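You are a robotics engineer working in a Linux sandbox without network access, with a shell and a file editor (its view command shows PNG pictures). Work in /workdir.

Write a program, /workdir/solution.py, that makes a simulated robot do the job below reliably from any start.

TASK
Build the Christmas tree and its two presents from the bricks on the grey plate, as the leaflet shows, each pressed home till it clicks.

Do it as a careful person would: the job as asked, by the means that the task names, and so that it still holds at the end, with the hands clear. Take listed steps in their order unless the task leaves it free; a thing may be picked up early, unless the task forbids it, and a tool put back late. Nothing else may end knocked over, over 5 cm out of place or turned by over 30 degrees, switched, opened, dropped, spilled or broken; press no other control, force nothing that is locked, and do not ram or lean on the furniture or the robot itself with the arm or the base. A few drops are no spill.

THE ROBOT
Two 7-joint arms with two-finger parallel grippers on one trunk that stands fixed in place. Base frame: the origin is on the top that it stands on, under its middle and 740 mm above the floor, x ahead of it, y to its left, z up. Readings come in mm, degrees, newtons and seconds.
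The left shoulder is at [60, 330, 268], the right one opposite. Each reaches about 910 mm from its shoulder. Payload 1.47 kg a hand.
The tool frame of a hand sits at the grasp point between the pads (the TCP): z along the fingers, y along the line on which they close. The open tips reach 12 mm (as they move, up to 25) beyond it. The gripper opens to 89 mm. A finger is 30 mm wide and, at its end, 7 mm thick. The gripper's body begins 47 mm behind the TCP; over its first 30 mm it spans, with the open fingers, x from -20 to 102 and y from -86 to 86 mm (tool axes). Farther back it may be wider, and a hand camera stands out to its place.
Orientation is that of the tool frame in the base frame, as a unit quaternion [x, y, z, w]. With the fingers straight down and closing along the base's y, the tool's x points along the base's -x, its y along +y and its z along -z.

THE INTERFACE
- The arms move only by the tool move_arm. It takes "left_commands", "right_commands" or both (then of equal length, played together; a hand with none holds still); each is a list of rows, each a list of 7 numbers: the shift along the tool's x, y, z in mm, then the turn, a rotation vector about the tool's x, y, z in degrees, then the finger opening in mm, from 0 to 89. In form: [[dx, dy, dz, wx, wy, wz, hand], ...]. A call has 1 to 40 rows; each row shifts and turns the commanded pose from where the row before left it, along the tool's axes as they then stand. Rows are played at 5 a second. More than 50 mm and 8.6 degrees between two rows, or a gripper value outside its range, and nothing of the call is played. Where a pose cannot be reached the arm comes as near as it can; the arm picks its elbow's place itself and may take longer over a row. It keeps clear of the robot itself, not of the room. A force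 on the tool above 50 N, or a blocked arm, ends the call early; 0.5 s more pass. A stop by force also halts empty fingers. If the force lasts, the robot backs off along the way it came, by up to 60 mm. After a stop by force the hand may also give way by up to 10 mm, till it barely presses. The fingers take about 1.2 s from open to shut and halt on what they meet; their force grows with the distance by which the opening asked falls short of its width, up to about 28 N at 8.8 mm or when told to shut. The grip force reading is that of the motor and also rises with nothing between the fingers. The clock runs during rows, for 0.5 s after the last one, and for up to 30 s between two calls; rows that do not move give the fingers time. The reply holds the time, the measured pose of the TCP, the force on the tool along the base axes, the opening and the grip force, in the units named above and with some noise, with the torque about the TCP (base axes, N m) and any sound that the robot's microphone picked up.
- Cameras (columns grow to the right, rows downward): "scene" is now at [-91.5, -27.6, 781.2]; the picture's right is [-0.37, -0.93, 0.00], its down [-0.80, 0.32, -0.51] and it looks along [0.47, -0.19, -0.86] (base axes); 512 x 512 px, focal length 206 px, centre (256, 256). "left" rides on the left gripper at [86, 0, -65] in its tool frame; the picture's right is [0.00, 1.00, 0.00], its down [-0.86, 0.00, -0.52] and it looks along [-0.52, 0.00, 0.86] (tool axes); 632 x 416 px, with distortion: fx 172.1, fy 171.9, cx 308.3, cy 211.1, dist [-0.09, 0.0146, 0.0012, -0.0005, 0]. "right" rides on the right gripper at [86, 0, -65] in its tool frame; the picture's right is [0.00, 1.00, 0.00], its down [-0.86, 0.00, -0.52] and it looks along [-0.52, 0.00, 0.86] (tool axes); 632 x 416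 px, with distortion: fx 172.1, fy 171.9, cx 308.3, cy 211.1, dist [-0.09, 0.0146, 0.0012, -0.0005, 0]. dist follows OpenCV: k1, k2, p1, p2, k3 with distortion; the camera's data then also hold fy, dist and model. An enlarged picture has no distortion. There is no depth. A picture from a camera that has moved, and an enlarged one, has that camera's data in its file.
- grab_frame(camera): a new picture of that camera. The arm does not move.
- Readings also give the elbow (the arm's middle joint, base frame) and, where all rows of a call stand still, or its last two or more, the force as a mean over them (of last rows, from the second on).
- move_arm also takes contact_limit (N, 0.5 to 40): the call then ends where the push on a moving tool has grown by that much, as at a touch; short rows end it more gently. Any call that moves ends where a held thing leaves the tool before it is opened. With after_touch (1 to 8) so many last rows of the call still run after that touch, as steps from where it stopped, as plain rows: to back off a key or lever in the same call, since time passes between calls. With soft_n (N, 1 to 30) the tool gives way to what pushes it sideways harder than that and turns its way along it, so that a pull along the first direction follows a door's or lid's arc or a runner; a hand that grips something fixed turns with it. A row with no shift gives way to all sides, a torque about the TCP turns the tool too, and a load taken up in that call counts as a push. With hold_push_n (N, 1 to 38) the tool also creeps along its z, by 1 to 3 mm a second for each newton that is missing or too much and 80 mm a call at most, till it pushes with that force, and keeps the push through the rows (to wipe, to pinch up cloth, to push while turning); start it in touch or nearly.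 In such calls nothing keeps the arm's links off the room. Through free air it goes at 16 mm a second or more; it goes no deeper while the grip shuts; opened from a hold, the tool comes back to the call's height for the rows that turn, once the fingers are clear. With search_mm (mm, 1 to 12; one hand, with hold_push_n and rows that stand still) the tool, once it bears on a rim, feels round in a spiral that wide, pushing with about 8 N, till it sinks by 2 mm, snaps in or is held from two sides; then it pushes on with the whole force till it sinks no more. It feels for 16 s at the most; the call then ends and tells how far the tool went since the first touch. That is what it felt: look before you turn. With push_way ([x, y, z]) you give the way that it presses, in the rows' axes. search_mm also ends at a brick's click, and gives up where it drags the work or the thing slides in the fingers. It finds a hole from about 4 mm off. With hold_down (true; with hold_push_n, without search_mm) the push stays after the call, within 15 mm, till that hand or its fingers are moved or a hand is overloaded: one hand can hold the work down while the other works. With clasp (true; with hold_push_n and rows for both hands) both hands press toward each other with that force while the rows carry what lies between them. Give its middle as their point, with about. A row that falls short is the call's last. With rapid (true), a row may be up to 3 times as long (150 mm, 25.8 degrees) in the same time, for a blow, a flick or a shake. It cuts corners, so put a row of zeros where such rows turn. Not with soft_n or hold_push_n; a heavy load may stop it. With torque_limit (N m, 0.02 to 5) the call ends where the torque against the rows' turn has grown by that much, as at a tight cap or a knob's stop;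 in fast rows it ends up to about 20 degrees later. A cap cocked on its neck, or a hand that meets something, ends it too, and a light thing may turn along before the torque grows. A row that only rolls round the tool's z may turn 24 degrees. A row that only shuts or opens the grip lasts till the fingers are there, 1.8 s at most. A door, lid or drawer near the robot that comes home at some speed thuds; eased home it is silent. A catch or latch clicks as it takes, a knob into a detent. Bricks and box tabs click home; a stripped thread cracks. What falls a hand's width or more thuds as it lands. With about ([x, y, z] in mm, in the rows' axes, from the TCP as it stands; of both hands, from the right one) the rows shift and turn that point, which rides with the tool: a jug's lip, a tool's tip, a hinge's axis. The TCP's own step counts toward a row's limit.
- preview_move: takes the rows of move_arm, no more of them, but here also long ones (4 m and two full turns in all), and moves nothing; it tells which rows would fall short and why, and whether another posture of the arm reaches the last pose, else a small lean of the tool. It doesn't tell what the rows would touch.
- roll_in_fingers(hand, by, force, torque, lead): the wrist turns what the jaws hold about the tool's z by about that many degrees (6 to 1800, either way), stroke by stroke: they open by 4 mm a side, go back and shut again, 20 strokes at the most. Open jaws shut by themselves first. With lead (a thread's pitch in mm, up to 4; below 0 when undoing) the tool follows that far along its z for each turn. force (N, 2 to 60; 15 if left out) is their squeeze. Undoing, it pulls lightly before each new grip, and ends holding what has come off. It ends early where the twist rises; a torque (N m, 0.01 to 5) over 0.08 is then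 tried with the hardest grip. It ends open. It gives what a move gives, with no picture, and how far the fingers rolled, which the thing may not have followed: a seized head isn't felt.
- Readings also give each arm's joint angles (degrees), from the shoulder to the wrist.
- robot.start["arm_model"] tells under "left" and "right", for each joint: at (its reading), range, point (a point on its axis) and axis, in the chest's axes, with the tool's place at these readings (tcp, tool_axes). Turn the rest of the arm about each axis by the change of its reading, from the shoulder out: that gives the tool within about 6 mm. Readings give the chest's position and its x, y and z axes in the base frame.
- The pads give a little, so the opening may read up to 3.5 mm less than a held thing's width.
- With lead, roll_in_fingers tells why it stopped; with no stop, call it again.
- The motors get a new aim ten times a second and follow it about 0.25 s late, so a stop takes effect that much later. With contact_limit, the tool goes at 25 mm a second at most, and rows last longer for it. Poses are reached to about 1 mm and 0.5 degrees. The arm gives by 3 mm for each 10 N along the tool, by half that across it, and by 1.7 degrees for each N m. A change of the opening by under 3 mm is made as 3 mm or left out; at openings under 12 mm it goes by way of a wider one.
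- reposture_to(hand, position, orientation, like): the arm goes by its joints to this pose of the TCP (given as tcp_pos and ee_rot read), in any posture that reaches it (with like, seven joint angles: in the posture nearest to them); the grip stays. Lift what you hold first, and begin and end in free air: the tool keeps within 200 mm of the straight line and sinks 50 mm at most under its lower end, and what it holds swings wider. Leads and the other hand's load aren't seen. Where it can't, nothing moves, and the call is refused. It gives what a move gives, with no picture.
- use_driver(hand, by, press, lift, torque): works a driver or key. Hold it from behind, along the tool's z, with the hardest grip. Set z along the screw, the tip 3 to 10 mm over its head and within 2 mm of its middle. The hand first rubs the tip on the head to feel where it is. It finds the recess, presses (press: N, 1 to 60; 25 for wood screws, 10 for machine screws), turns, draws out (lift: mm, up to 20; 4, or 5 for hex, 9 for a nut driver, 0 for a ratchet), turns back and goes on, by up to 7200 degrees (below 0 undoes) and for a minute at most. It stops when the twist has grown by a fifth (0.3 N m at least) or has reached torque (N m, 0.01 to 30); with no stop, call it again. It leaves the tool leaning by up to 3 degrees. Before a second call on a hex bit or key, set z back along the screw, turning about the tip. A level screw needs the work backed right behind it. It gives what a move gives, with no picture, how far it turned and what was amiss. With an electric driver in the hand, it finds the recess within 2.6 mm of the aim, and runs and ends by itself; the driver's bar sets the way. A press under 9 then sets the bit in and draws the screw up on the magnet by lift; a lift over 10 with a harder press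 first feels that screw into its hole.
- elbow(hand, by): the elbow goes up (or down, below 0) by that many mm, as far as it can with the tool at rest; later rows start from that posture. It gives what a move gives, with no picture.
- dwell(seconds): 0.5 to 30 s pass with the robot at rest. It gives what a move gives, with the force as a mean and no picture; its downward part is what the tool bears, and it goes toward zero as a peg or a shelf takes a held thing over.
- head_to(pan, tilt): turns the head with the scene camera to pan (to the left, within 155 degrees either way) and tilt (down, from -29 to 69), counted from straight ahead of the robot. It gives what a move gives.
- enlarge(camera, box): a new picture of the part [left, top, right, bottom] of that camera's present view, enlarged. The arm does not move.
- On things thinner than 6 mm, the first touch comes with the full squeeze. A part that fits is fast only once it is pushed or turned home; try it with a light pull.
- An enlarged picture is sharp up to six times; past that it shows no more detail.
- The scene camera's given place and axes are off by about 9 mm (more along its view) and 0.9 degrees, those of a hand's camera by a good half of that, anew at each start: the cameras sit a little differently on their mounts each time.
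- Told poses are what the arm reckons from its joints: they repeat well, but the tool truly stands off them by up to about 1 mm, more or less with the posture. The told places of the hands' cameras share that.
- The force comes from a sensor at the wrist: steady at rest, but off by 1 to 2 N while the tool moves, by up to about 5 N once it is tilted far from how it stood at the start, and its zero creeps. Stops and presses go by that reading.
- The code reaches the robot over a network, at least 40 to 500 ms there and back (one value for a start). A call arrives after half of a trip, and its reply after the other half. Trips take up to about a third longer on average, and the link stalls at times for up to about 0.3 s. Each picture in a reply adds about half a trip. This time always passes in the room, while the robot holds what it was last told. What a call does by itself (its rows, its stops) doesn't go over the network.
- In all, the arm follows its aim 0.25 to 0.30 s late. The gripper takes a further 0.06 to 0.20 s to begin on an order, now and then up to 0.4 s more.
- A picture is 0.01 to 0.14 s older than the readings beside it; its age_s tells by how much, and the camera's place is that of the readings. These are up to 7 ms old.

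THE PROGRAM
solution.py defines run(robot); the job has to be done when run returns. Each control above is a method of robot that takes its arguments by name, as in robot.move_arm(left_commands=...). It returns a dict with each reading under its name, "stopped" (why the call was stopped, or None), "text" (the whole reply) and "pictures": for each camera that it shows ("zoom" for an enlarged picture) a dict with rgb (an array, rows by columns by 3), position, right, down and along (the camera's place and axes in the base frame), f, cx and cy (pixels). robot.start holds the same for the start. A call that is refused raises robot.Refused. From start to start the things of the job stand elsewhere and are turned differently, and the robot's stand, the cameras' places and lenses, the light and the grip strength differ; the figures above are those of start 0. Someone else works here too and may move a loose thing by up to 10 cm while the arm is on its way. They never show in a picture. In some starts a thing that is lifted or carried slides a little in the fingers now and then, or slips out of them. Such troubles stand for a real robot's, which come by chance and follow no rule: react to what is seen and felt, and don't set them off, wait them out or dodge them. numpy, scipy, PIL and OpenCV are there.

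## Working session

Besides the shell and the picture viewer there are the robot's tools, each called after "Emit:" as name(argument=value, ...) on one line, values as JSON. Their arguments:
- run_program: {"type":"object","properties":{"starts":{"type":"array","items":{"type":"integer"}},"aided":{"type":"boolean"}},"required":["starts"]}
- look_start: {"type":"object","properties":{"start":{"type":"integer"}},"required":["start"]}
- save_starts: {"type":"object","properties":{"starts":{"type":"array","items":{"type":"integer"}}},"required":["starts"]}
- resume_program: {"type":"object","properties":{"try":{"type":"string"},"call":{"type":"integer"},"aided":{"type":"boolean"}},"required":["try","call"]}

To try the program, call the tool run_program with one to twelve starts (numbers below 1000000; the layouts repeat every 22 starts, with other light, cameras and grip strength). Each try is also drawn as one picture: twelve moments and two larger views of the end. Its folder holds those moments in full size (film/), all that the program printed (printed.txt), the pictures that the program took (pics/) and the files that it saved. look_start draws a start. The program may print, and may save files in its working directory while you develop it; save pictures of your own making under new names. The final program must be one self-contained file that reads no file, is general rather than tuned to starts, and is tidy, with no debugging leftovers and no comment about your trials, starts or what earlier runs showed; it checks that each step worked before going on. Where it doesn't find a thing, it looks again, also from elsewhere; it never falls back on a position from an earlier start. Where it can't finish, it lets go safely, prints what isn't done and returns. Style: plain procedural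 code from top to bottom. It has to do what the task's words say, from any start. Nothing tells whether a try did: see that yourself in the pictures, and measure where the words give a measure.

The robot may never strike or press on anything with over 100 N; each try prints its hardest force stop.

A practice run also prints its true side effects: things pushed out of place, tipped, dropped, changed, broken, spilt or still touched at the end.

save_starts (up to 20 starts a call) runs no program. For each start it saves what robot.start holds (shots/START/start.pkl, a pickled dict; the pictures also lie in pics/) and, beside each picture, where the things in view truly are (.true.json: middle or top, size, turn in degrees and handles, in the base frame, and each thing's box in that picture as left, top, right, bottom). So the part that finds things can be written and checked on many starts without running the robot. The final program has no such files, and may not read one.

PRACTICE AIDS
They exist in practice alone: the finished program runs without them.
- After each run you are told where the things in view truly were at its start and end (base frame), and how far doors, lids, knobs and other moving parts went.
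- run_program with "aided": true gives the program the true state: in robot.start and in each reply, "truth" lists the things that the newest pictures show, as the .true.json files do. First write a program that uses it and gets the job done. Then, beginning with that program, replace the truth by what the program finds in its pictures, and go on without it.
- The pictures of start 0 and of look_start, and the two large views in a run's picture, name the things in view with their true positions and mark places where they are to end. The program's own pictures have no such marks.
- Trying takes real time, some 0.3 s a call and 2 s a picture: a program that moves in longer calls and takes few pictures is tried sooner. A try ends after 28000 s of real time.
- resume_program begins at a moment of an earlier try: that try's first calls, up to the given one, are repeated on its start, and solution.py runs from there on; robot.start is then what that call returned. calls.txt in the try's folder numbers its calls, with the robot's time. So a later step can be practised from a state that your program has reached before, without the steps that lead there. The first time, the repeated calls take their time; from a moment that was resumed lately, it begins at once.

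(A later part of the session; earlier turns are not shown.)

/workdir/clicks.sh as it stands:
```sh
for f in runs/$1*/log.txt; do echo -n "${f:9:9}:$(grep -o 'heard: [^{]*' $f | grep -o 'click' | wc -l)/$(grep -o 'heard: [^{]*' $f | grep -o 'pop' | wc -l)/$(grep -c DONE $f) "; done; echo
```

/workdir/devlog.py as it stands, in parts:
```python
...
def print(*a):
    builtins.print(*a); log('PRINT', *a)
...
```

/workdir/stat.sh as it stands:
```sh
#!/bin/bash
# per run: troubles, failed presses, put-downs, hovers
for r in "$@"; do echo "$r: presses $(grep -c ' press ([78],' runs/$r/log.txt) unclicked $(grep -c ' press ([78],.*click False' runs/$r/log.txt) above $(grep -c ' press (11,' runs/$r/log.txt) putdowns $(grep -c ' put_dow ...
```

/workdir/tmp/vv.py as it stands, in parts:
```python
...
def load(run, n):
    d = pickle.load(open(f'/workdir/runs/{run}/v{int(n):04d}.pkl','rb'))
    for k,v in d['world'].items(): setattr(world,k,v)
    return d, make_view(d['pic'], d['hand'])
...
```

Emit:
run_program(starts=[133,135,136,137,138,139,140,141,142,143,144,145])

```text
start 133: the program ran to its end; ended at 494 s after 355 calls; force stops 0; side effects: none; picture: runs/037_start133/film.png
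truly, at the start (base frame, mm): grey base plate middle [483.0, -209.0, 15.0], turned 0.0 degrees; red two-by-four brick middle [214.0, -209.0, 22.0], turned 1.0 degrees; green two-by-six brick middle [691.0, -370.0, 18.0], turned -21.0 degrees; orange two-by-two brick middle [332.0, -92.0, 22.0], turned 146.0 degrees; green two-by-two sloped brick middle [316.0, -225.0, 22.0], turned -128.0 degrees; green two-by-two sloped brick middle [289.0, -154.0, 22.0], turned 59.0 degrees; green two-by-four brick middle [701.0, -202.0, 22.0], turned -2.0 degrees; green two-by-two sloped brick middle [617.0, -199.0, 22.0], turned -2.0 degrees; green two-by-two sloped brick middle [613.0, -132.0, 22.0], turned -177.0 degrees; green two-by-two brick middle [187.0, -303.0, 22.0], turned 160.0 degrees; yellow round brick middle [137.0, -237.0, 17.0], turned -127.0 degrees; blue two-by-two brick middle [781.0, -214.0, 22.0], turned 71.0 degrees; red two-by-two brick middle [267.0, -278.0, 22.0], turned -177.0 degrees; brick tree leaflet middle [447.0, 104.0, 133.0], turned 2.0 degrees; brick board middle [482.0, -208.0, 5.0], turned 1.0 degrees
truly, at the end (base frame, mm): grey base plate middle [485.0, -209.0, 15.0], turned -1.0 degrees; red two-by-four brick middle [486.0, -193.0, 28.0], turned -1.0 degrees; green two-by-six brick middle [486.0, -193.0, 47.0], turned -1.0 degrees; orange two-by-two brick middle [486.0, -193.0, 67.0], turned 89.0 degrees; green two-by-two sloped brick middle [502.0, -194.0, 105.0], turned -1.0 degrees; green two-by-two sloped brick middle [470.0, -193.0, 105.0], turned 179.0 degrees; green two-by-four brick middle [486.0, -193.0, 86.0], turned -1.0 degrees; green two-by-two sloped brick middle [518.0, -194.0, 67.0], turned -1.0 degrees; green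 two-by-two sloped brick middle [454.0, -193.0, 67.0], turned 179.0 degrees; green two-by-two brick middle [486.0, -193.0, 124.0], turned 179.0 degrees; yellow round brick middle [486.0, -193.0, 143.0], turned -91.0 degrees; blue two-by-two brick middle [437.0, -240.0, 28.0], turned 179.0 degrees; red two-by-two brick middle [533.0, -242.0, 28.0], turned 89.0 degrees

start 135: the program ran to its end; ended at 554 s after 390 calls; force stops 0; side effects: none; picture: runs/037_start135/film.png
truly, at the start (base frame, mm): grey base plate middle [511.0, 85.0, 15.0], turned 92.0 degrees; red two-by-four brick middle [463.0, -293.0, 12.0], turned -160.0 degrees; green two-by-six brick middle [570.0, 255.0, 22.0], turned 93.0 degrees; orange two-by-two brick middle [508.0, -160.0, 22.0], turned 25.0 degrees; green two-by-two sloped brick middle [522.0, -34.0, 22.0], turned 70.0 degrees; green two-by-two sloped brick middle [447.0, -135.0, 22.0], turned -85.0 degrees; green two-by-four brick middle [664.0, 236.0, 19.0], turned -163.0 degrees; green two-by-two sloped brick middle [498.0, 218.0, 22.0], turned 90.0 degrees; green two-by-two sloped brick middle [432.0, 213.0, 22.0], turned -86.0 degrees; green two-by-two brick middle [457.0, -227.0, 22.0], turned -163.0 degrees; yellow round brick middle [533.0, -296.0, 12.0], turned -55.0 degrees; blue two-by-two brick middle [523.0, 385.0, 22.0], turned 52.0 degrees; red two-by-two brick middle [594.0, -103.0, 22.0], turned 42.0 degrees; brick board middle [511.0, 83.0, 5.0], turned 92.0 degrees; brick tree leaflet middle [199.0, -5.0, 133.0], turned 80.0 degrees
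truly, at the end (base frame, mm): grey base plate middle [515.0, 83.0, 15.0], turned 91.0 degrees; red two-by-four brick middle [499.0, 83.0, 28.0], turned -89.0 degrees; green two-by-six brick middle [499.0, 83.0, 47.0], turned 91.0 degrees; orange two-by-two brick middle [499.0, 83.0, 67.0], turned 1.0 degrees; green two-by-two sloped brick middle [499.0, 115.0, 67.0], turned 91.0 degrees; green two-by-two sloped brick middle [500.0, 67.0, 105.0], turned -89.0 degrees; green two-by-four brick middle [499.0, 83.0, 86.0], turned 91.0 degrees; green two-by-two sloped brick middle [500.0, 51.0, 67.0], turned -89.0 degrees; green two-by-two sloped brick middle [499.0, 99.0, 105.0], turned 91.0 degrees; green two-by-two brick middle [500.0, 83.0, 124.0], turned -179.0 degrees; yellow round brick middle [500.0, 83.0, 143.0], turned 1.0 degrees; blue two-by-two brick middle [548.0, 36.0, 28.0], turned 1.0 degrees; red two-by-two brick middle [546.0, 132.0, 28.0], turned 1.0 degrees

start 136: the program ran to its end; ended at 809 s after 436 calls; force stops 0; side effects: none; picture: runs/037_start136/film.png
truly, at the start (base frame, mm): grey base plate middle [482.0, -206.0, 15.0], turned 0.0 degrees; red two-by-four brick middle [106.0, -229.0, 12.0], turned 171.0 degrees; green two-by-six brick middle [649.0, -271.0, 22.0], turned 1.0 degrees; orange two-by-two brick middle [329.0, -106.0, 22.0], turned -122.0 degrees; green two-by-two sloped brick middle [252.0, -242.0, 22.0], turned -13.0 degrees; green two-by-two sloped brick middle [256.0, -322.0, 22.0], turned -9.0 degrees; green two-by-four brick middle [645.0, -342.0, 22.0], turned 49.0 degrees; green two-by-two sloped brick middle [615.0, -198.0, 22.0], turned -3.0 degrees; green two-by-two sloped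 brick middle [613.0, -131.0, 22.0], turned -178.0 degrees; green two-by-two brick middle [196.0, -298.0, 22.0], turned -180.0 degrees; yellow round brick middle [127.0, -177.0, 12.0], turned -84.0 degrees; blue two-by-two brick middle [765.0, -365.0, 17.0], turned 35.0 degrees; red two-by-two brick middle [321.0, -277.0, 22.0], turned 86.0 degrees; brick tree leaflet middle [458.0, 112.0, 133.0], turned 14.0 degrees; brick board middle [480.0, -205.0, 5.0], turned 0.0 degrees
truly, at the end (base frame, mm): grey base plate middle [484.0, -205.0, 15.0], turned 0.0 degrees; red two-by-four brick middle [484.0, -189.0, 28.0], turned -180.0 degrees; green two-by-six brick middle [484.0, -189.0, 47.0], turned 0.0 degrees; orange two-by-two brick middle [484.0, -189.0, 67.0], turned -180.0 degrees; green two-by-two sloped brick middle [500.0, -189.0, 105.0], turned 0.0 degrees; green two-by-two sloped brick middle [468.0, -189.0, 105.0], turned -180.0 degrees; green two-by-four brick middle [484.0, -189.0, 86.0], turned 0.0 degrees; green two-by-two sloped brick middle [516.0, -189.0, 66.0], turned 0.0 degrees; green two-by-two sloped brick middle [452.0, -189.0, 67.0], turned -180.0 degrees; green two-by-two brick middle [484.0, -189.0, 124.0], turned -180.0 degrees; yellow round brick middle [485.0, -189.0, 143.0], turned 0.0 degrees; blue two-by-two brick middle [436.0, -237.0, 28.0], turned 91.0 degrees; red two-by-two brick middle [532.0, -237.0, 28.0], turned -90.0 degrees
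Trouble with the green 2x6 brick: the fingers met something beside the brick.

start 137: the program ran to its end; ended at 540 s after 364 calls; force stops 0; side effects: none; picture: runs/037_start137/film.png
truly, at the start (base frame, mm): grey base plate middle [482.0, -206.0, 15.0], turned 0.0 degrees; red two-by-four brick middle [209.0, -309.0, 22.0], turned -96.0 degrees; green two-by-six brick middle [692.0, -364.0, 18.0], turned 169.0 degrees; orange two-by-two brick middle [306.0, -134.0, 22.0], turned 178.0 degrees; green two-by-two sloped brick middle [383.0, -276.0, 22.0], turned -157.0 degrees; green two-by-two sloped brick middle [243.0, -124.0, 22.0], turned -29.0 degrees; green two-by-four brick middle [699.0, -202.0, 22.0], turned -2.0 degrees; green two-by-two sloped brick middle [615.0, -198.0, 22.0], turned -3.0 degrees; green two-by-two sloped brick middle [613.0, -131.0, 22.0], turned -178.0 degrees; green two-by-two brick middle [130.0, -64.0, 12.0], turned -87.0 degrees; yellow round brick middle [112.0, -167.0, 12.0], turned 88.0 degrees; blue two-by-two brick middle [670.0, -296.0, 22.0], turned -71.0 degrees; red two-by-two brick middle [280.0, -252.0, 22.0], turned 63.0 degrees; brick tree leaflet middle [472.0, 98.0, 133.0], turned -11.0 degrees; brick board middle [480.0, -205.0, 5.0], turned 0.0 degrees
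truly, at the end (base frame, mm): grey base plate middle [484.0, -205.0, 15.0], turned -1.0 degrees; red two-by-four brick middle [484.0, -189.0, 28.0], turned -1.0 degrees; green two-by-six brick middle [484.0, -189.0, 47.0], turned 179.0 degrees; orange two-by-two brick middle [484.0, -189.0, 67.0], turned 179.0 degrees; green two-by-two sloped brick middle [516.0, -189.0, 67.0], turned -1.0 degrees; green two-by-two sloped brick middle [468.0, -189.0, 105.0], turned 179.0 degrees; green two-by-four brick middle [484.0, -189.0, 86.0], turned -1.0 degrees; green two-by-two sloped brick middle [452.0, -188.0, 67.0], turned 179.0 degrees; green two-by-two sloped brick middle [500.0, -189.0, 105.0], turned -1.0 degrees; green two-by-two brick middle [484.0, -189.0, 124.0], turned 179.0 degrees; yellow round brick middle [484.0, -189.0, 143.0], turned 89.0 degrees; blue two-by-two brick middle [435.0, -236.0, 28.0], turned -91.0 degrees; red two-by-two brick middle [531.0, -237.0, 28.0], turned -91.0 degrees

start 138: the program ran to its end; ended at 518 s after 397 calls; force stops 0; side effects: none; picture: runs/037_start138/film.png
truly, at the start (base frame, mm): grey base plate middle [518.0, 206.0, 15.0], turned 180.0 degrees; red two-by-four brick middle [902.0, 242.0, 12.0], turned -165.0 degrees; green two-by-six brick middle [351.0, 271.0, 22.0], turned -179.0 degrees; orange two-by-two brick middle [669.0, 94.0, 22.0], turned 69.0 degrees; green two-by-two sloped brick middle [732.0, 194.0, 22.0], turned -116.0 degrees; green two-by-two sloped brick middle [735.0, 133.0, 22.0], turned 2.0 degrees; green two-by-four brick middle [312.0, 340.0, 22.0], turned -121.0 degrees; green two-by-two sloped brick middle [385.0, 198.0, 22.0], turned 177.0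 degrees; green two-by-two sloped brick middle [387.0, 131.0, 22.0], turned 2.0 degrees; green two-by-two brick middle [825.0, 208.0, 22.0], turned 53.0 degrees; yellow round brick middle [768.0, 332.0, 22.0], turned 22.0 degrees; blue two-by-two brick middle [218.0, 243.0, 22.0], turned 42.0 degrees; red two-by-two brick middle [639.0, 210.0, 22.0], turned 6.0 degrees; brick tree leaflet middle [634.0, -103.0, 133.0], turned -180.0 degrees; brick board middle [520.0, 205.0, 5.0], turned 180.0 degrees
truly, at the end (base frame, mm): grey base plate middle [521.0, 204.0, 15.0], turned 179.0 degrees; red two-by-four brick middle [521.0, 188.0, 28.0], turned 179.0 degrees; green two-by-six brick middle [521.0, 188.0, 47.0], turned 179.0 degrees; orange two-by-two brick middle [521.0, 188.0, 67.0], turned 89.0 degrees; green two-by-two sloped brick middle [505.0, 189.0, 105.0], turned 179.0 degrees; green two-by-two sloped brick middle [537.0, 188.0, 105.0], turned 0.0 degrees; green two-by-four brick middle [521.0, 188.0, 86.0], turned 179.0 degrees; green two-by-two sloped brick middle [489.0, 189.0, 67.0], turned 179.0 degrees; green two-by-two sloped brick middle [553.0, 188.0, 67.0], turned -1.0 degrees; green two-by-two brick middle [521.0, 188.0, 124.0], turned 89.0 degrees; yellow round brick middle [521.0, 188.0, 143.0], turned -1.0 degrees; blue two-by-two brick middle [570.0, 236.0, 28.0], turned -1.0 degrees; red two-by-two brick middle [474.0, 237.0, 28.0], turned 89.0 degrees
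The green 2x2 brick is pressed right down, but it was not heard to click.

start 139: the program ran to its end; ended at 495 s after 382 calls; force stops 0; side effects: none; picture: runs/037_start139/film.png
truly, at the start (base frame, mm): grey base plate middle [482.0, -206.0, 15.0], turned 0.0 degrees; red two-by-four brick middle [217.0, -332.0, 22.0], turned -178.0 degrees; green two-by-six brick middle [649.0, -271.0, 22.0], turned 1.0 degrees; orange two-by-two brick middle [333.0, -134.0, 22.0], turned 176.0 degrees; green two-by-two sloped brick middle [369.0, -223.0, 22.0], turned 152.0 degrees; green two-by-two sloped brick middle [265.0, -133.0, 22.0], turned -178.0 degrees; green two-by-four brick middle [750.0, -346.0, 22.0], turned 164.0 degrees; green two-by-two sloped brick middle [615.0, -198.0, 22.0], turned -3.0 degrees; green two-by-two sloped brick middle [613.0, -131.0, 22.0], turned -178.0 degrees; green two-by-two brick middle [171.0, -207.0, 22.0], turned 87.0 degrees; yellow round brick middle [121.0, -161.0, 12.0], turned 178.0 degrees; blue two-by-two brick middle [669.0, -339.0, 22.0], turned -64.0 degrees; red two-by-two brick middle [306.0, -267.0, 22.0], turned 93.0 degrees; brick tree leaflet middle [379.0, 119.0, 133.0], turned -8.0 degrees; brick board middle [480.0, -205.0, 5.0], turned 0.0 degrees
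truly, at the end (base frame, mm): grey base plate middle [484.0, -205.0, 15.0], turned -1.0 degrees; red two-by-four brick middle [485.0, -189.0, 28.0], turned 179.0 degrees; green two-by-six brick middle [485.0, -189.0, 47.0], turned -1.0 degrees; orange two-by-two brick middle [485.0, -189.0, 67.0], turned 179.0 degrees; green two-by-two sloped brick middle [517.0, -190.0, 67.0], turned -1.0 degrees; green two-by-two sloped brick middle [469.0, -189.0, 105.0], turned 179.0 degrees; green two-by-four brick middle [485.0, -189.0, 86.0], turned 179.0 degrees; green two-by-two sloped brick middle [453.0, -189.0, 67.0], turned 179.0 degrees; green two-by-two sloped brick middle [501.0, -189.0, 105.0], turned -1.0 degrees; green two-by-two brick middle [485.0, -189.0, 124.0], turned 89.0 degrees; yellow round brick middle [485.0, -189.0, 143.0], turned 179.0 degrees; blue two-by-two brick middle [436.0, -236.0, 28.0], turned -91.0 degrees; red two-by-two brick middle [532.0, -238.0, 28.0], turned -1.0 degrees
Trouble with the orange 2x2 brick: the fingers did not close on the brick.

start 140: the program ran to its end; ended at 530 s after 370 calls; force stops 0; side effects: none; picture: runs/037_start140/film.png
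truly, at the start (base frame, mm): grey base plate middle [516.0, 204.0, 15.0], turned 180.0 degrees; red two-by-four brick middle [903.0, 224.0, 12.0], turned -140.0 degrees; green two-by-six brick middle [334.0, 322.0, 22.0], turned 5.0 degrees; orange two-by-two brick middle [667.0, 48.0, 18.0], turned -129.0 degrees; green two-by-two sloped brick middle [622.0, 287.0, 22.0], turned 43.0 degrees; green two-by-two sloped brick middle [733.0, 131.0, 22.0], turned 2.0 degrees; green two-by-four brick middle [238.0, 365.0, 16.0], turned -5.0 degrees; green two-by-two sloped brick middle [383.0, 196.0, 22.0], turned 177.0 degrees; green two-by-two sloped brick middle [385.0, 129.0, 22.0], turned 2.0 degrees; green two-by-two brick middle [771.0, 291.0, 22.0], turned -102.0 degrees; yellow round brick middle [798.0, 167.0, 22.0], turned -58.0 degrees; blue two-by-two brick middle [235.0, 300.0, 22.0], turned -38.0 degrees; red two-by-two brick middle [710.0, 271.0, 22.0], turned 32.0 degrees; brick tree leaflet middle [483.0, -103.0, 133.0], turned -179.0 degrees; brick board middle [518.0, 203.0, 5.0], turned -180.0 degrees
truly, at the end (base frame, mm): grey base plate middle [518.0, 204.0, 15.0], turned 179.0 degrees; red two-by-four brick middle [518.0, 188.0, 28.0], turned 179.0 degrees; green two-by-six brick middle [518.0, 188.0, 47.0], turned -1.0 degrees; orange two-by-two brick middle [518.0, 188.0, 67.0], turned -91.0 degrees; green two-by-two sloped brick middle [550.0, 187.0, 67.0], turned -1.0 degrees; green two-by-two sloped brick middle [534.0, 188.0, 105.0], turned -1.0 degrees; green two-by-four brick middle [518.0, 188.0, 86.0], turned -1.0 degrees; green two-by-two sloped brick middle [486.0, 188.0, 67.0], turned 179.0 degrees; green two-by-two sloped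 brick middle [502.0, 188.0, 105.0], turned 179.0 degrees; green two-by-two brick middle [518.0, 188.0, 124.0], turned -91.0 degrees; yellow round brick middle [518.0, 188.0, 143.0], turned -91.0 degrees; blue two-by-two brick middle [567.0, 235.0, 28.0], turned -1.0 degrees; red two-by-two brick middle [471.0, 237.0, 28.0], turned 89.0 degrees
Trouble with the blue 2x2 brick: the fingers did not close on the brick.

start 141: the program ran to its end; ended at 484 s after 377 calls; force stops 0; side effects: none; picture: runs/037_start141/film.png
truly, at the start (base frame, mm): grey base plate middle [418.0, -310.0, 15.0], turned -60.0 degrees; red two-by-four brick middle [170.0, -174.0, 22.0], turned 73.0 degrees; green two-by-six brick middle [639.0, -356.0, 20.0], turned -164.0 degrees; orange two-by-two brick middle [333.0, -135.0, 22.0], turned 176.0 degrees; green two-by-two sloped brick middle [347.0, -181.0, 22.0], turned 86.0 degrees; green two-by-two sloped brick middle [265.0, -133.0, 22.0], turned -178.0 degrees; green two-by-four brick middle [778.0, -178.0, 22.0], turned 49.0 degrees; green two-by-two sloped brick middle [615.0, -198.0, 22.0], turned -3.0 degrees; green two-by-two sloped brick middle [613.0, -131.0, 22.0], turned -178.0 degrees; green two-by-two brick middle [104.0, -195.0, 12.0], turned 50.0 degrees; yellow round brick middle [186.0, -285.0, 22.0], turned -170.0 degrees; blue two-by-two brick middle [784.0, -322.0, 22.0], turned -93.0 degrees; red two-by-two brick middle [287.0, -264.0, 22.0], turned 41.0 degrees; brick tree leaflet middle [381.0, 100.0, 133.0], turned 7.0 degrees; brick board middle [480.0, -205.0, 5.0], turned 0.0 degrees
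truly, at the end (base frame, mm): grey base plate middle [418.0, -307.0, 15.0], turned -59.0 degrees; red two-by-four brick middle [404.0, -315.0, 28.0], turned -59.0 degrees; green two-by-six brick middle [404.0, -315.0, 47.0], turned -59.0 degrees; orange two-by-two brick middle [404.0, -315.0, 67.0], turned 121.0 degrees; green two-by-two sloped brick middle [388.0, -288.0, 67.0], turned 120.0 degrees; green two-by-two sloped brick middle [396.0, -301.0, 105.0], turned 121.0 degrees; green two-by-four brick middle [404.0, -315.0, 86.0], turned 121.0 degrees; green two-by-two sloped brick middle [420.0, -343.0, 67.0], turned -59.0 degrees; green two-by-two sloped brick middle [413.0, -329.0, 105.0], turned -59.0 degrees; green two-by-two brick middle [405.0, -315.0, 124.0], turned 31.0 degrees; yellow round brick middle [405.0, -315.0, 143.0], turned 121.0 degrees; blue two-by-two brick middle [470.0, -332.0, 28.0], turned 121.0 degrees; red two-by-two brick middle [421.0, -250.0, 28.0], turned 121.0 degrees

start 142: the program ran to its end; ended at 493 s after 376 calls; force stops 0; side effects: none; picture: runs/037_start142/film.png
truly, at the start (base frame, mm): grey base plate middle [482.0, -206.0, 15.0], turned 0.0 degrees; red two-by-four brick middle [193.0, -275.0, 22.0], turned 86.0 degrees; green two-by-six brick middle [652.0, -301.0, 22.0], turned -175.0 degrees; orange two-by-two brick middle [330.0, -34.0, 12.0], turned 45.0 degrees; green two-by-two sloped brick middle [363.0, -202.0, 22.0], turned -126.0 degrees; green two-by-two sloped brick middle [268.0, -145.0, 22.0], turned 97.0 degrees; green two-by-four brick middle [699.0, -202.0, 22.0], turned -2.0 degrees; green two-by-two sloped brick middle [615.0, -198.0, 22.0], turned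 -3.0 degrees; green two-by-two sloped brick middle [613.0, -131.0, 22.0], turned -178.0 degrees; green two-by-two brick middle [140.0, -130.0, 19.0], turned 123.0 degrees; yellow round brick middle [116.0, -188.0, 12.0], turned -117.0 degrees; blue two-by-two brick middle [780.0, -177.0, 22.0], turned -72.0 degrees; red two-by-two brick middle [356.0, -268.0, 22.0], turned 54.0 degrees; brick tree leaflet middle [504.0, 112.0, 133.0], turned 2.0 degrees; brick board middle [480.0, -205.0, 5.0], turned 0.0 degrees
truly, at the end (base frame, mm): grey base plate middle [483.0, -206.0, 15.0], turned -1.0 degrees; red two-by-four brick middle [483.0, -190.0, 28.0], turned -1.0 degrees; green two-by-six brick middle [483.0, -190.0, 47.0], turned 179.0 degrees; orange two-by-two brick middle [483.0, -190.0, 67.0], turned -1.0 degrees; green two-by-two sloped brick middle [515.0, -191.0, 67.0], turned -2.0 degrees; green two-by-two sloped brick middle [467.0, -189.0, 105.0], turned 179.0 degrees; green two-by-four brick middle [483.0, -190.0, 86.0], turned -1.0 degrees; green two-by-two sloped brick middle [499.0, -190.0, 105.0], turned -1.0 degrees; green two-by-two sloped brick middle [451.0, -189.0, 67.0], turned 178.0 degrees; green two-by-two brick middle [483.0, -190.0, 124.0], turned -1.0 degrees; yellow round brick middle [483.0, -190.0, 143.0], turned -91.0 degrees; blue two-by-two brick middle [434.0, -237.0, 28.0], turned -2.0 degrees; red two-by-two brick middle [530.0, -239.0, 28.0], turned -91.0 degrees
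truly, parts that move: brown shipping carton back bottom flap turns from 90 (shut) to 0 (open) degrees: 0 at the start, 0 to 0 on the way, 0 at the end; brown shipping carton front bottom flap turns from 90 (shut) to 0 (open) degrees: 0 at the start, 0 to 0 on the way, 0 at the end; brown shipping carton left bottom flap turns from 90 (shut) to 0 (open) degrees: 0 at the start, 0 to 0 on the way, 0 at the end

start 143: the program ran to its end; ended at 604 s after 386 calls; force stops 0; side effects: none; picture: runs/037_start143/film.png
truly, at the start (base frame, mm): grey base plate middle [482.0, -206.0, 15.0], turned 0.0 degrees; red two-by-four brick middle [189.0, -146.0, 22.0], turned -138.0 degrees; green two-by-six brick middle [649.0, -271.0, 22.0], turned 1.0 degrees; orange two-by-two brick middle [288.0, -167.0, 22.0], turned 137.0 degrees; green two-by-two sloped brick middle [366.0, -274.0, 22.0], turned 166.0 degrees; green two-by-two sloped brick middle [332.0, -65.0, 22.0], turned 17.0 degrees; green two-by-four brick middle [776.0, -206.0, 22.0], turned -111.0 degrees; green two-by-two sloped brick middle [615.0, -198.0, 22.0], turned -3.0 degrees; green two-by-two sloped brick middle [613.0, -131.0, 22.0], turned -178.0 degrees; green two-by-two brick middle [158.0, -270.0, 22.0], turned -38.0 degrees; yellow round brick middle [112.0, -172.0, 12.0], turned 136.0 degrees; blue two-by-two brick middle [734.0, -319.0, 22.0], turned 128.0 degrees; red two-by-two brick middle [269.0, -292.0, 22.0], turned -17.0 degrees; brick tree leaflet middle [514.0, 122.0, 133.0], turned 2.0 degrees; brick board middle [480.0, -205.0, 5.0], turned 0.0 degrees
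truly, at the end (base frame, mm): grey base plate middle [481.0, -207.0, 15.0], turned -3.0 degrees; red two-by-four brick middle [482.0, -191.0, 28.0], turned 178.0 degrees; green two-by-six brick middle [482.0, -191.0, 47.0], turned -3.0 degrees; orange two-by-two brick middle [482.0, -191.0, 67.0], turned 87.0 degrees; green two-by-two sloped brick middle [514.0, -192.0, 67.0], turned -3.0 degrees; green two-by-two sloped brick middle [466.0, -190.0, 105.0], turned 178.0 degrees; green two-by-four brick middle [482.0, -191.0, 86.0], turned -2.0 degrees; green two-by-two sloped brick middle [450.0, -189.0, 67.0], turned 177.0 degrees; green two-by-two sloped brick middle [498.0, -191.0, 105.0], turned -3.0 degrees; green two-by-two brick middle [482.0, -191.0, 124.0], turned -3.0 degrees; yellow round brick middle [482.0, -191.0, 143.0], turned 87.0 degrees; blue two-by-two brick middle [432.0, -237.0, 28.0], turned 87.0 degrees; red two-by-two brick middle [528.0, -241.0, 28.0], turned -93.0 degrees
Trouble with the green 2x4 brick: the fingers did not close on the brick.

start 144: the program ran to its end; ended at 399 s after 327 calls; force stops 0; side effects: none; picture: runs/037_start144/film.png
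truly, at the start (base frame, mm): grey base plate middle [435.0, -219.0, 15.0], turned 174.0 degrees; red two-by-four brick middle [505.0, -429.0, 22.0], turned 18.0 degrees; green two-by-six brick middle [625.0, 127.0, 22.0], turned -92.0 degrees; orange two-by-two brick middle [628.0, -303.0, 22.0], turned 0.0 degrees; green two-by-two sloped brick middle [559.0, -133.0, 22.0], turned 68.0 degrees; green two-by-two sloped brick middle [433.0, -335.0, 22.0], turned -88.0 degrees; green two-by-four brick middle [503.0, 174.0, 22.0], turned 161.0 degrees; green two-by-two sloped brick middle [498.0, 15.0, 22.0], turned 87.0 degrees; green two-by-two sloped brick middle [431.0, 13.0, 22.0], turned -88.0 degrees; green two-by-two brick middle [582.0, -425.0, 22.0], turned 51.0 degrees; yellow round brick middle [588.0, -487.0, 12.0], turned 176.0 degrees; blue two-by-two brick middle [596.0, 47.0, 22.0], turned 9.0 degrees; red two-by-two brick middle [561.0, -240.0, 22.0], turned 72.0 degrees; brick board middle [505.0, -120.0, 5.0], turned 90.0 degrees; brick tree leaflet middle [196.0, -23.0, 133.0], turned 92.0 degrees
truly, at the end (base frame, mm): grey base plate middle [435.0, -218.0, 15.0], turned 175.0 degrees; red two-by-four brick middle [433.0, -234.0, 28.0], turned -5.0 degrees; green two-by-six brick middle [433.0, -234.0, 47.0], turned 175.0 degrees; orange two-by-two brick middle [433.0, -234.0, 67.0], turned -5.0 degrees; green two-by-two sloped brick middle [465.0, -237.0, 67.0], turned -5.0 degrees; green two-by-two sloped brick middle [402.0, -231.0, 67.0], turned 175.0 degrees; green two-by-four brick middle [433.0, -234.0, 86.0], turned 175.0 degrees; green two-by-two sloped brick middle [449.0, -235.0, 105.0], turned -5.0 degrees; green two-by-two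 sloped brick middle [418.0, -233.0, 105.0], turned 175.0 degrees; green two-by-two brick middle [434.0, -234.0, 124.0], turned 85.0 degrees; yellow round brick middle [434.0, -234.0, 143.0], turned 175.0 degrees; blue two-by-two brick middle [485.0, -190.0, 28.0], turned -5.0 degrees; red two-by-two brick middle [390.0, -182.0, 28.0], turned 175.0 degrees

start 145: the program ran to its end; ended at 664 s after 381 calls; force stops 0; side effects: none; picture: runs/037_start145/film.png
truly, at the start (base frame, mm): grey base plate middle [587.0, 123.0, 15.0], turned -95.0 degrees; red two-by-four brick middle [780.0, 321.0, 22.0], turned 40.0 degrees; green two-by-six brick middle [337.0, 253.0, 22.0], turned -175.0 degrees; orange two-by-two brick middle [682.0, 147.0, 22.0], turned -87.0 degrees; green two-by-two sloped brick middle [677.0, 237.0, 22.0], turned -179.0 degrees; green two-by-two sloped brick middle [731.0, 145.0, 22.0], turned 7.0 degrees; green two-by-four brick middle [312.0, 343.0, 18.0], turned 164.0 degrees; green two-by-two sloped brick middle [376.0, 183.0, 22.0], turned -178.0 degrees; green two-by-two sloped brick middle [384.0, 117.0, 22.0], turned 6.0 degrees; green two-by-two brick middle [903.0, 206.0, 12.0], turned 21.0 degrees; yellow round brick middle [895.0, 288.0, 12.0], turned 29.0 degrees; blue two-by-two brick middle [235.0, 306.0, 22.0], turned 24.0 degrees; red two-by-two brick middle [620.0, 239.0, 22.0], turned -18.0 degrees; brick tree leaflet middle [487.0, -105.0, 133.0], turned 180.0 degrees; brick board middle [511.0, 201.0, 5.0], turned -176.0 degrees
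truly, at the end (base frame, mm): grey base plate middle [589.0, 123.0, 15.0], turned -95.0 degrees; red two-by-four brick middle [605.0, 122.0, 28.0], turned 85.0 degrees; green two-by-six brick middle [605.0, 122.0, 47.0], turned -96.0 degrees; orange two-by-two brick middle [605.0, 122.0, 67.0], turned -96.0 degrees; green two-by-two sloped brick middle [608.0, 154.0, 67.0], turned 84.0 degrees; green two-by-two sloped brick middle [602.0, 90.0, 67.0], turned -96.0 degrees; green two-by-four brick middle [605.0, 122.0, 86.0], turned 85.0 degrees; green two-by-two sloped brick middle [606.0, 138.0, 105.0], turned 85.0 degrees; green two-by-two sloped brick middle [603.0, 106.0, 105.0], turned -95.0 degrees; green two-by-two brick middle [605.0, 122.0, 124.0], turned 85.0 degrees; yellow round brick middle [604.0, 122.0, 143.0], turned -5.0 degrees; blue two-by-two brick middle [562.0, 174.0, 28.0], turned 84.0 degrees; red two-by-two brick middle [552.0, 78.0, 28.0], turned 85.0 degrees
```

```bash
cd /workdir && ./stat.sh $(ls runs | grep ^037) ; sh clicks.sh 037; grep -n -B25 -A3 'not heard to click' runs/037_start138/log.txt | cut -c1-230
```

```text
037_start133: presses 12 unclicked 0 above 0 putdowns 2 hover 0 calib 1 done 12 end 489.4
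037_start135: presses 15 unclicked 3 above 0 putdowns 2 hover 0 calib 1 done 12 end 549.2
037_start136: presses 13 unclicked 2 above 1 putdowns 4 hover 0 calib 2 done 12 end 802.6
 196.1 #90 PRINT Trouble with the green 2x6 brick: the fingers met something beside the brick.
037_start137: presses 13 unclicked 1 above 0 putdowns 2 hover 0 calib 1 done 12 end 534.2
037_start138: presses 14 unclicked 3 above 2 putdowns 2 hover 0 calib 1 done 12 end 513.3
 341.7 #273 move_arm {'contact_limit': 3} stopped: stopped in row 13 (left hand): the force on the tool changed by as much as was asked; the commanded pose now lies on th
 377.8 #293 PRINT The green 2x2 brick is pressed right down, but it was not heard to click.
037_start139: presses 12 unclicked 0 above 0 putdowns 3 hover 0 calib 1 done 12 end 489.9
 132.0 #96 PRINT Trouble with the orange 2x2 brick: the fingers did not close on the brick.
037_start140: presses 13 unclicked 1 above 0 putdowns 1 hover 1 calib 1 done 12 end 524.1
 474.3 #332 PRINT Trouble with the blue 2x2 brick: the fingers did not close on the brick.
037_start141: presses 14 unclicked 2 above 0 putdowns 2 hover 0 calib 1 done 12 end 478.3
037_start142: presses 12 unclicked 1 above 1 putdowns 3 hover 0 calib 1 done 12 end 488.2
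037_start143: presses 13 unclicked 1 above 0 putdowns 2 hover 0 calib 1 done 12 end 597.5
 245.0 #156 PRINT Trouble with the green 2x4 brick: the fingers did not close on the brick.
037_start144: presses 12 unclicked 0 above 0 putdowns 0 hover 0 calib 1 done 12 end 394.1
037_start145: presses 13 unclicked 1 above 0 putdowns 3 hover 0 calib 1 done 12 end 657.9
start133/:12/0/12 start135/:12/0/12 start136/:12/0/12 start137/:12/0/12 start138/:12/0/12 start139/:12/0/12 start140/:12/0/12 start141/:12/0/12 start142/:12/0/12 start143/:12/0/12 start144/:12/0/12 start145/:12/0/12 
171- 318.5 #254 look_at_held [  4.87  -0.31  34.78   9.46  -9.08 -89.78] 0.95 gap 31.4 (0.1s)
172- 321.7 #256 search_build [519.7 204.7  10.  178.6   0.3] 0.84 (0.5s)
173- 321.7 #256 locate_build [519.7 204.7  10.  178.6   0.3] 0.84 (0.7s)
174- 321.7 #257 sight off [ 0.1   0.21 19.95  0.18  0.21 -0.33] m [0.88, 0.85] grip [  4.87  -0.32  34.8    9.55  -9.11 -89.66] plate [519.2 204.8  10.  178.7   0.3] (0.1s)
175- 324.0 #259 sight off [-0.13  0.62  6.61 -0.23  0.02 -0.4 ] m [0.87, 0.83] grip [  4.86  -0.31  34.83   9.54  -9.1  -89.61] plate [519.6 204.6   9.9 178.8   0.3] (0.1s)
176- 326.6 #261 touch_down True [ -0.01   0.2    3.89  -0.21  -0.03 -89.92] (0.0s)
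177- 334.3 #265 press (7, 14.5, 20.5) click False grip force 24.9 (0.0s)
178- 334.3 #266 sight off [-0.12 -0.48  0.46 -0.84  0.1  -0.04] m [0.88, 0.85] grip [  5.2   -0.37  34.6    9.46  -8.88 -89.55] plate [519.6 204.5   9.9 179.    0.3] (0.1s)
179- 334.3 #266 press_held False (0.3s)
180- 336.8 #269 search_build [519.5 204.3   9.9 179.    0.4] 0.85 (0.5s)
181- 336.8 #269 locate_build [519.5 204.3   9.9 179.    0.4] 0.85 (0.7s)
182- 336.8 #269 height_over_seat 0.4672723825537383 [0.92, 0.92] (0.0s)
183- 341.7 #273     move_arm {'contact_limit': 3} stopped: stopped in row 13 (left hand): the force on the tool changed by as much as was asked; the commanded pose now lies on the row's line, as far along as the tool got heard: cl
184- 344.9 #273 touch_down True None (0.0s)
185- 354.7 #278 press (11, 23, 32, 38) click False grip force 0.0 (0.0s)
186- 357.3 #280 press_from_above False (0.1s)
187- 357.3 #281 search_build [519.5 204.3  10.5 179.    0.4] 0.85 (0.5s)
188- 357.3 #281 locate_build [519.5 204.3  10.5 179.    0.4] 0.85 (0.6s)
189- 357.3 #281 height_over_seat 0.0951267458104878 [0.91, 0.91] (0.0s)
190- 365.5 #285 touch_down True None (0.0s)
191- 375.3 #290 press (11, 23, 32, 38) click False grip force 0.0 (0.0s)
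192- 377.8 #292 press_from_above False (0.1s)
193- 377.8 #293 search_build [519.4 204.2  10.5 179.    0.4] 0.84 (0.5s)
194- 377.8 #293 locate_build [519.4 204.2  10.5 179.    0.4] 0.84 (0.7s)
195- 377.8 #293 height_over_seat 0.048923306609059525 [0.9, 0.9] (0.0s)
196: 377.8 #293 PRINT The green 2x2 brick is pressed right down, but it was not heard to click.
197- 377.8 #293 build_step DONE ('green', '2x2') (4.0s)
198- 377.8 #293 plan_pick lim 1 left yellow round [767.5 331.6  10.   22.2   0.4] grip [ 0.   -0.   32.66  0.    0.   -0.  ] gap 47 cost 0.0 q [-0. 60.  0. 47.  0. 73. 22.] (0.2s)
199- 382.4 #296 plan_pick lim 1 left yellow round [767.8 332.1  10.6  22.1   0.7] grip [ 0.   -0.   32.66  0.    0.   -0.  ] gap 47 cost 0.0 q [-0. 62.  0. 42.  1. 76. 22.] (0.2s)
```

```bash
cd /workdir && for r in 139 140 143 136; do echo == $r; grep -n -B5 -A12 'PRINT Trouble' runs/037_start$r/log.txt | grep -v 'find_again' | cut -c1-200; done
```

```text
== 139
63- 124.6 #90 height_over_seat -0.12488481127017942 [0.78, 0.78] (0.0s)
64- 124.6 #90 build_step DONE ('green', '2x6') (2.1s)
65- 124.6 #90 plan_pick lim 1 right orange 2x2 [ 335.  -134.9   11.2   85.3    0.6] grip [  0.     0.    32.65  -0.     0.   -90.  ] gap 47 cost 0.0 q [ 35. -14.   0. 154.   1.  39.  39.] (0.1s)
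66- 127.8 #93 plan_pick lim 1 right orange 2x2 [ 334.  -134.6   10.4   85.7    0.3] grip [ -0.     0.    32.65   0.     0.   -90.  ] gap 47 cost 0.0 q [ 35. -13.   0. 154.   0.  40.  40.] (0.1s)
67- 132.0 #96 build_step TROUBLE the fingers did not close on the brick
68: 132.0 #96 PRINT Trouble with the orange 2x2 brick: the fingers did not close on the brick.
71- 138.2 #103 search_build [ 482.2 -205.8   11.4   -0.6    0.4] 0.82 (3.9s)
72- 138.2 #105 identify red [ 305. -267.   20.] 1469 None False -> 2x2 [ 306.  -267.4   10.7   92.8    0.1] 0.86 (0.2s)
73- 138.2 #105 identify green [ 371. -225.   20.] 1183 None False -> slope [ 369.2 -223.8   11.5  152.1    0.3] 0.91 (0.9s)
74- 138.2 #106 identify orange [ 381. -111.   20.] 1623 None False -> 2x2 [ 381.9 -112.6   11.7   80.1    0.7] 0.92 (0.1s)
75- 138.2 #107 identify yellow [ 130. -165.   20.] 1441 None False -> round [ 119.4 -160.5   -0.7   -1.6    0.7] 0.83 (0.4s)
76- 138.2 #107 identify green [ 170. -206.   20.] 1781 None False -> 2x2 [ 170.3 -206.8    9.9   -3.2    0.7] 0.88 (0.5s)
77- 138.2 #108 identify green [ 613. -131.   20.] 1569 None False -> slope [ 612.1 -132.4   11.3 -177.8    0.6] 0.84 (0.5s)
78- 138.2 #109 identify green [ 268. -132.   20.] 1457 None False -> slope [ 264.6 -133.6   10.6 -177.6    0.5] 0.87 (0.9s)
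79- 138.2 #110 identify green [ 613. -198.   20.] 1301 None False -> slope [ 614.5 -199.1   11.5   -2.7    0.3] 0.89 (0.8s)
80- 138.2 #112 identify green [ 751. -346.   20.] 2623 None False -> 2x4 [ 750.  -346.6    9.5  163.6    0. ] 0.92 (2.2s)
== 140
220- 456.6 #326 height_over_seat 0.5693626957756915 [0.84, 0.84] (0.0s)
221- 456.6 #326 build_step DONE ('red', '2x2') (3.7s)
222- 456.6 #326 plan_pick lim 1 left blue 2x2 [234.9 299.6   9.8  52.2   0.9] grip [14.    0.   35.04  0.   30.    0.  ] gap 47 cost 9.8 q [-18. -21.   0. 161.  18.  67.  22.] (4.1s)
223- 465.3 #329 plan_pick lim 1 left blue 2x2 [235.5 300.4  10.   51.7   0.4] grip [14.    0.   35.04 -0.   30.   -0.  ] gap 47 cost 9.8 q [-18. -21.   0. 161.  18.  67.  23.] (4.3s)
224- 474.3 #332 build_step TROUBLE the fingers did not close on the brick
225: 474.3 #332 PRINT Trouble with the blue 2x2 brick: the fingers did not close on the brick.
228- 481.6 #339 search_build [518.2 203.9  10.5 179.    0.1] 0.74 (2.8s)
229- 481.6 #342 identify blue [315. 261.  20.] 1478 None False -> 2x2 [316.1 261.9  11.   43.6   0.6] 0.88 (0.1s)
230- 481.6 #342 survey 1 missing {} (3.9s)
231- 481.6 #342 plan_pick lim 1 left blue 2x2 [316.1 261.9  11.   43.6   0.6] grip [-3.    0.   32.65 -0.    0.   -0.  ] gap 47 cost 1.0 q [ 14. -29.   0. 166.   1.  43.  57.] (0.2s)
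232- 492.0 #345 plan_pick lim 1 left blue 2x2 [315.8 261.6  10.7  43.4   0.5] grip [-3.    0.   32.65 -0.   -0.   -0.  ] gap 47 cost 1.0 q [ 14. -29.   0. 166.   1.  43.  57.] (0.2s)
233- 498.5 #350 look_at_held [-3.54 -0.03 34.04 -0.01  0.58  0.09] 0.89 gap 31.5 (0.1s)
234- 500.9 #352 search_build [518.7 203.7  10.1 179.1   0.1] 0.89 (0.6s)
235- 500.9 #352 locate_build [518.7 203.7  10.1 179.1   0.1] 0.89 (0.8s)
236- 500.9 #353 sight off [ -0.4    0.01 150.88   0.02   0.05  -0.17] m [0.87, 0.88] grip [-3.9  -0.03 34.28 -0.02  0.59 -0.1 ] plate [519.  203.9  10.3 179.1   0. ] (0.2s)
237- 503.4 #355 sight off [ -0.32   0.03 150.84  -0.01   0.09  -0.17] m [0.89, 0.88] grip [-3.89 -0.02 34.27 -0.03  0.58 -0.09] plate [518.6 203.9  10.4 179.1   0. ] (0.2s)
== 143
108- 233.8 #150 height_over_seat -0.30909600719567143 [0.83, 0.82] (0.0s)
109- 233.8 #150 build_step DONE ('green', 'slope') (2.3s)
110- 233.8 #150 plan_pick lim 1 right green 2x4 [ 777.6 -207.7   10.    68.6    0.2] grip [ -5.54   0.    35.05  -0.   -12.     0.  ] gap 47 cost 6.0 q [  5.  56.   1.  55.  12.  64. -68.] (0.2s)
111- 239.4 #153 plan_pick lim 1 right green 2x4 [ 775.9 -206.    10.    68.6    0.4] grip [ -5.54   0.    35.05   0.   -12.     0.  ] gap 47 cost 6.0 q [  6.  55.   1.  56.  11.  63. -67.] (0.2s)
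112- 245.0 #156 build_step TROUBLE the fingers did not close on the brick
113: 245.0 #156 PRINT Trouble with the green 2x4 brick: the fingers did not close on the brick.
116- 254.3 #163 search_build [ 480.2 -206.3   10.8   -1.3    0.3] 0.80 (3.4s)
117- 254.3 #165 identify red [ 270. -293.   20.] 1248 None False -> 2x2 [ 269.4 -291.5   10.8   73.3    0.1] 0.84 (0.2s)
118- 254.3 #166 identify yellow [ 122. -175.   20.] 1308 None False -> round [ 110.6 -169.7   -1.6   45.5    0.6] 0.79 (0.4s)
119- 254.3 #166 identify yellow [ 122. -175.   20.] 1308 1 False -> round [ 112.7 -170.7   19.6   77.8  178.2] 0.49 (2.7s)
120- 254.3 #167 identify green [ 159. -268.   20.] 1721 None False -> 2x2 [ 157.1 -268.4    9.1   51.1    0.3] 0.90 (1.5s)
121- 254.3 #168 identify green [ 613. -132.   20.] 1541 None False -> slope [ 612.9 -132.9   10.2 -178.1    0.5] 0.94 (0.5s)
122- 254.3 #169 identify green [333. -67.  20.] 1516 None False -> slope [332.3 -63.6   8.2  16.9   0.5] 0.82 (1.2s)
123- 254.3 #171 identify green [ 709. -181.   20.] 2928 None False -> 2x4 [ 708.5 -181.8    9.9   59.9    0.1] 0.92 (0.7s)
124- 254.3 #172 identify blue [ 727. -321.   20.] 1280 None False -> 2x2 [ 732.8 -320.9   10.7   37.3    0.3] 0.90 (0.2s)
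125- 254.3 #172 survey 7 missing {} (12.3s)
== 136
56- 186.5 #85 height_over_seat 0.04101331167198917 [0.85, 0.86] (0.0s)
57- 186.5 #85 build_step DONE ('red', '2x4') (27.3s)
58- 186.5 #85 plan_pick lim 1 right green 2x6 [ 648.9 -271.4    9.9    0.6    0.2] grip [ 0.    0.   32.65  0.    0.   -0.  ] gap 47 cost 0.0 q [ 6. 31. -0. 96. -0. 53.  5.] (0.1s)
59- 191.3 #88 plan_pick lim 1 right green 2x6 [ 649.9 -271.9   10.6    0.9    0.2] grip [ 0.    0.   32.65  0.    0.    0.  ] gap 47 cost 0.0 q [ 6. 31. -0. 96. -0. 53.  5.] (0.1s)
60- 196.1 #90 build_step TROUBLE the fingers met something beside the brick
61: 196.1 #90 PRINT Trouble with the green 2x6 brick: the fingers met something beside the brick.
64- 204.4 #97 search_build [ 480.8 -207.9   10.5   -0.4    0.2] 0.85 (3.9s)
65- 204.4 #99 identify red [ 320. -278.   20.] 1437 None False -> 2x2 [ 320.6 -279.1   10.5   -3.6    0.4] 0.80 (0.1s)
66- 204.4 #99 identify green [ 251. -243.   20.] 1502 None False -> slope [ 252.  -243.5   10.8  -14.5    2.3] 0.93 (0.6s)
67- 204.4 #99 identify green [ 255. -323.   20.] 1483 None False -> slope [ 256.3 -324.3   11.6   -8.1    0.9] 0.95 (1.1s)
68- 204.4 #100 identify orange [ 329. -109.   20.] 1585 None False -> 2x2 [ 328.8 -108.6   10.5   57.9    0.3] 0.95 (0.1s)
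69- 204.4 #101 identify yellow [ 144. -184.   20.] 882 None False -> round [ 125.9 -179.    -0.6    6.     0.1] 0.85 (0.3s)
70- 204.4 #102 identify green [ 649. -272.   20.] 3650 None False -> 2x6 [ 648.7 -272.4   10.3 -179.3    0.3] 0.92 (1.0s)
71- 204.4 #103 identify green [ 612. -133.   20.] 1575 None False -> slope [ 612.1 -133.     9.7 -177.8    0.5] 0.96 (0.6s)
72- 204.4 #104 identify green [ 195. -299.   20.] 1544 None False -> 2x2 [ 195.5 -300.1   10.3    0.4    0.3] 0.92 (0.7s)
73- 204.4 #105 identify green [ 612. -199.   20.] 1294 None False -> slope [ 614.5 -200.    10.5   -2.5    0.2] 0.92 (1.1s)
```

View /workdir/runs/037_start136/film.png

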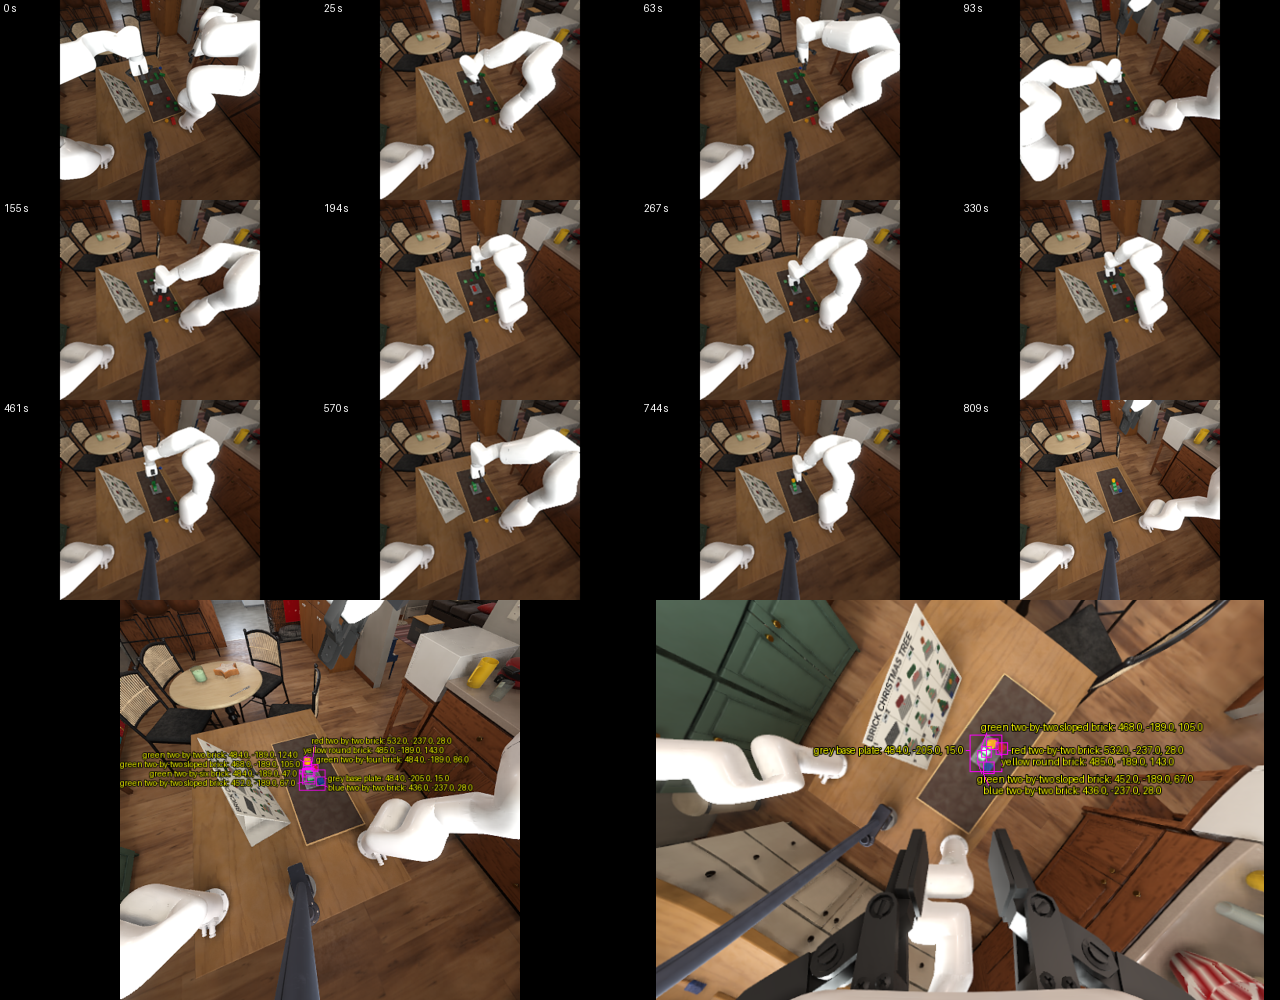

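```bash
cd /workdir && sed -n '86,94p' runs/037_start136/calls.txt | cut -c1-420; sed -n '74,84p' runs/037_start136/log.txt | cut -c1-200; python3 tmp/vv.py -o 037_start136 88 102; python3 - <<'E'
import pickle
d=pickle.load(open('/workdir/runs/037_start136/v0088.pkl','rb'))
s=d['world']['state']; print({k:v for k,v in s.items() if 'right' in k})
E
```

```text
86 189.3 s move_arm
87 191.3 s reposture_to
88 191.8 s enlarge
89 193.8 s move_arm
90 196.1 s move_arm
91 197.8 s move_arm
92 199.5 s move_arm
93 201.4 s move_arm
94 204.4 s reposture_to
 204.4 #106 identify green [ 646. -345.   20.] 2692 None False -> 2x4 [ 644.3 -345.    10.6   49.5    0.5] 0.94 (2.6s)
 204.4 #108 identify blue [ 762. -366.   20.] 1621 None False -> 2x2 [ 764.5 -363.5    6.5   36.4   15.2] 0.90 (0.2s)
 204.4 #108 survey 11 missing {} (14.2s)
 204.4 #108 plan_pick lim 1 right green 2x6 [ 648.7 -272.4   10.3 -179.3    0.3] grip [  10.     -0.     32.65    0.      0.   -180.  ] gap 47 cost 3.3 q [ 6. 29. -0. 99. -0. 52.  5.] (0.1s)
 233.8 #111 plan_pick lim 1 right green 2x6 [ 649.7 -272.1   10.1 -179.1    0.2] grip [  10.      0.     32.65    0.      0.   -180.  ] gap 47 cost 3.3 q [ 6. 29. -0. 99. -0. 52.  5.] (0.1s)
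 241.8 #116 look_at_held [ 10.08   0.26  32.69  -0.29  -0.01 179.77] 0.92 gap 31.5 (0.1s)
 244.7 #118 search_build [ 481.4 -206.6    9.9   -0.2    0.2] 0.88 (0.4s)
 244.7 #118 locate_build [ 481.4 -206.6    9.9   -0.2    0.2] 0.88 (0.5s)
 244.7 #119 sight off [ 0.96  1.27 20.67 -0.02  0.21 -0.03] m [0.9, 0.9] grip [  9.97   0.25  32.79  -0.31  -0.04 179.79] plate [ 481.3 -206.6   10.    -0.2    0.2] (0.1s)
 248.4 #121 sight off [ 0.22 -0.08  7.34  0.03  0.25 -0.04] m [0.9, 0.89] grip [  9.97   0.26  32.8   -0.35  -0.02 179.81] plate [ 481.5 -206.7    9.9   -0.2    0.2] (0.1s)
 253.0 #123 touch_down True [ -0.21   0.09   3.44  -0.4    0.04 179.96] (0.0s)
{'right_tcp_pos': [649.1, -271.8, 102.3], 'right_ee_rot': [1.0, 0.006, 0.002, 0.001], 'right_ft_force': [0.5, 0.3, -0.1], 'right_moment': [-0.06, 0.07, 0.0], 'right_finger_gap': 46.5, 'right_gripper_force': 0.1, 'right_joint angles': [6.1, 30.8, -0.5, 96.2, 0.2, 52.9, 4.9], 'right_elbow': [253.9, -309.9, 493.0]}
```

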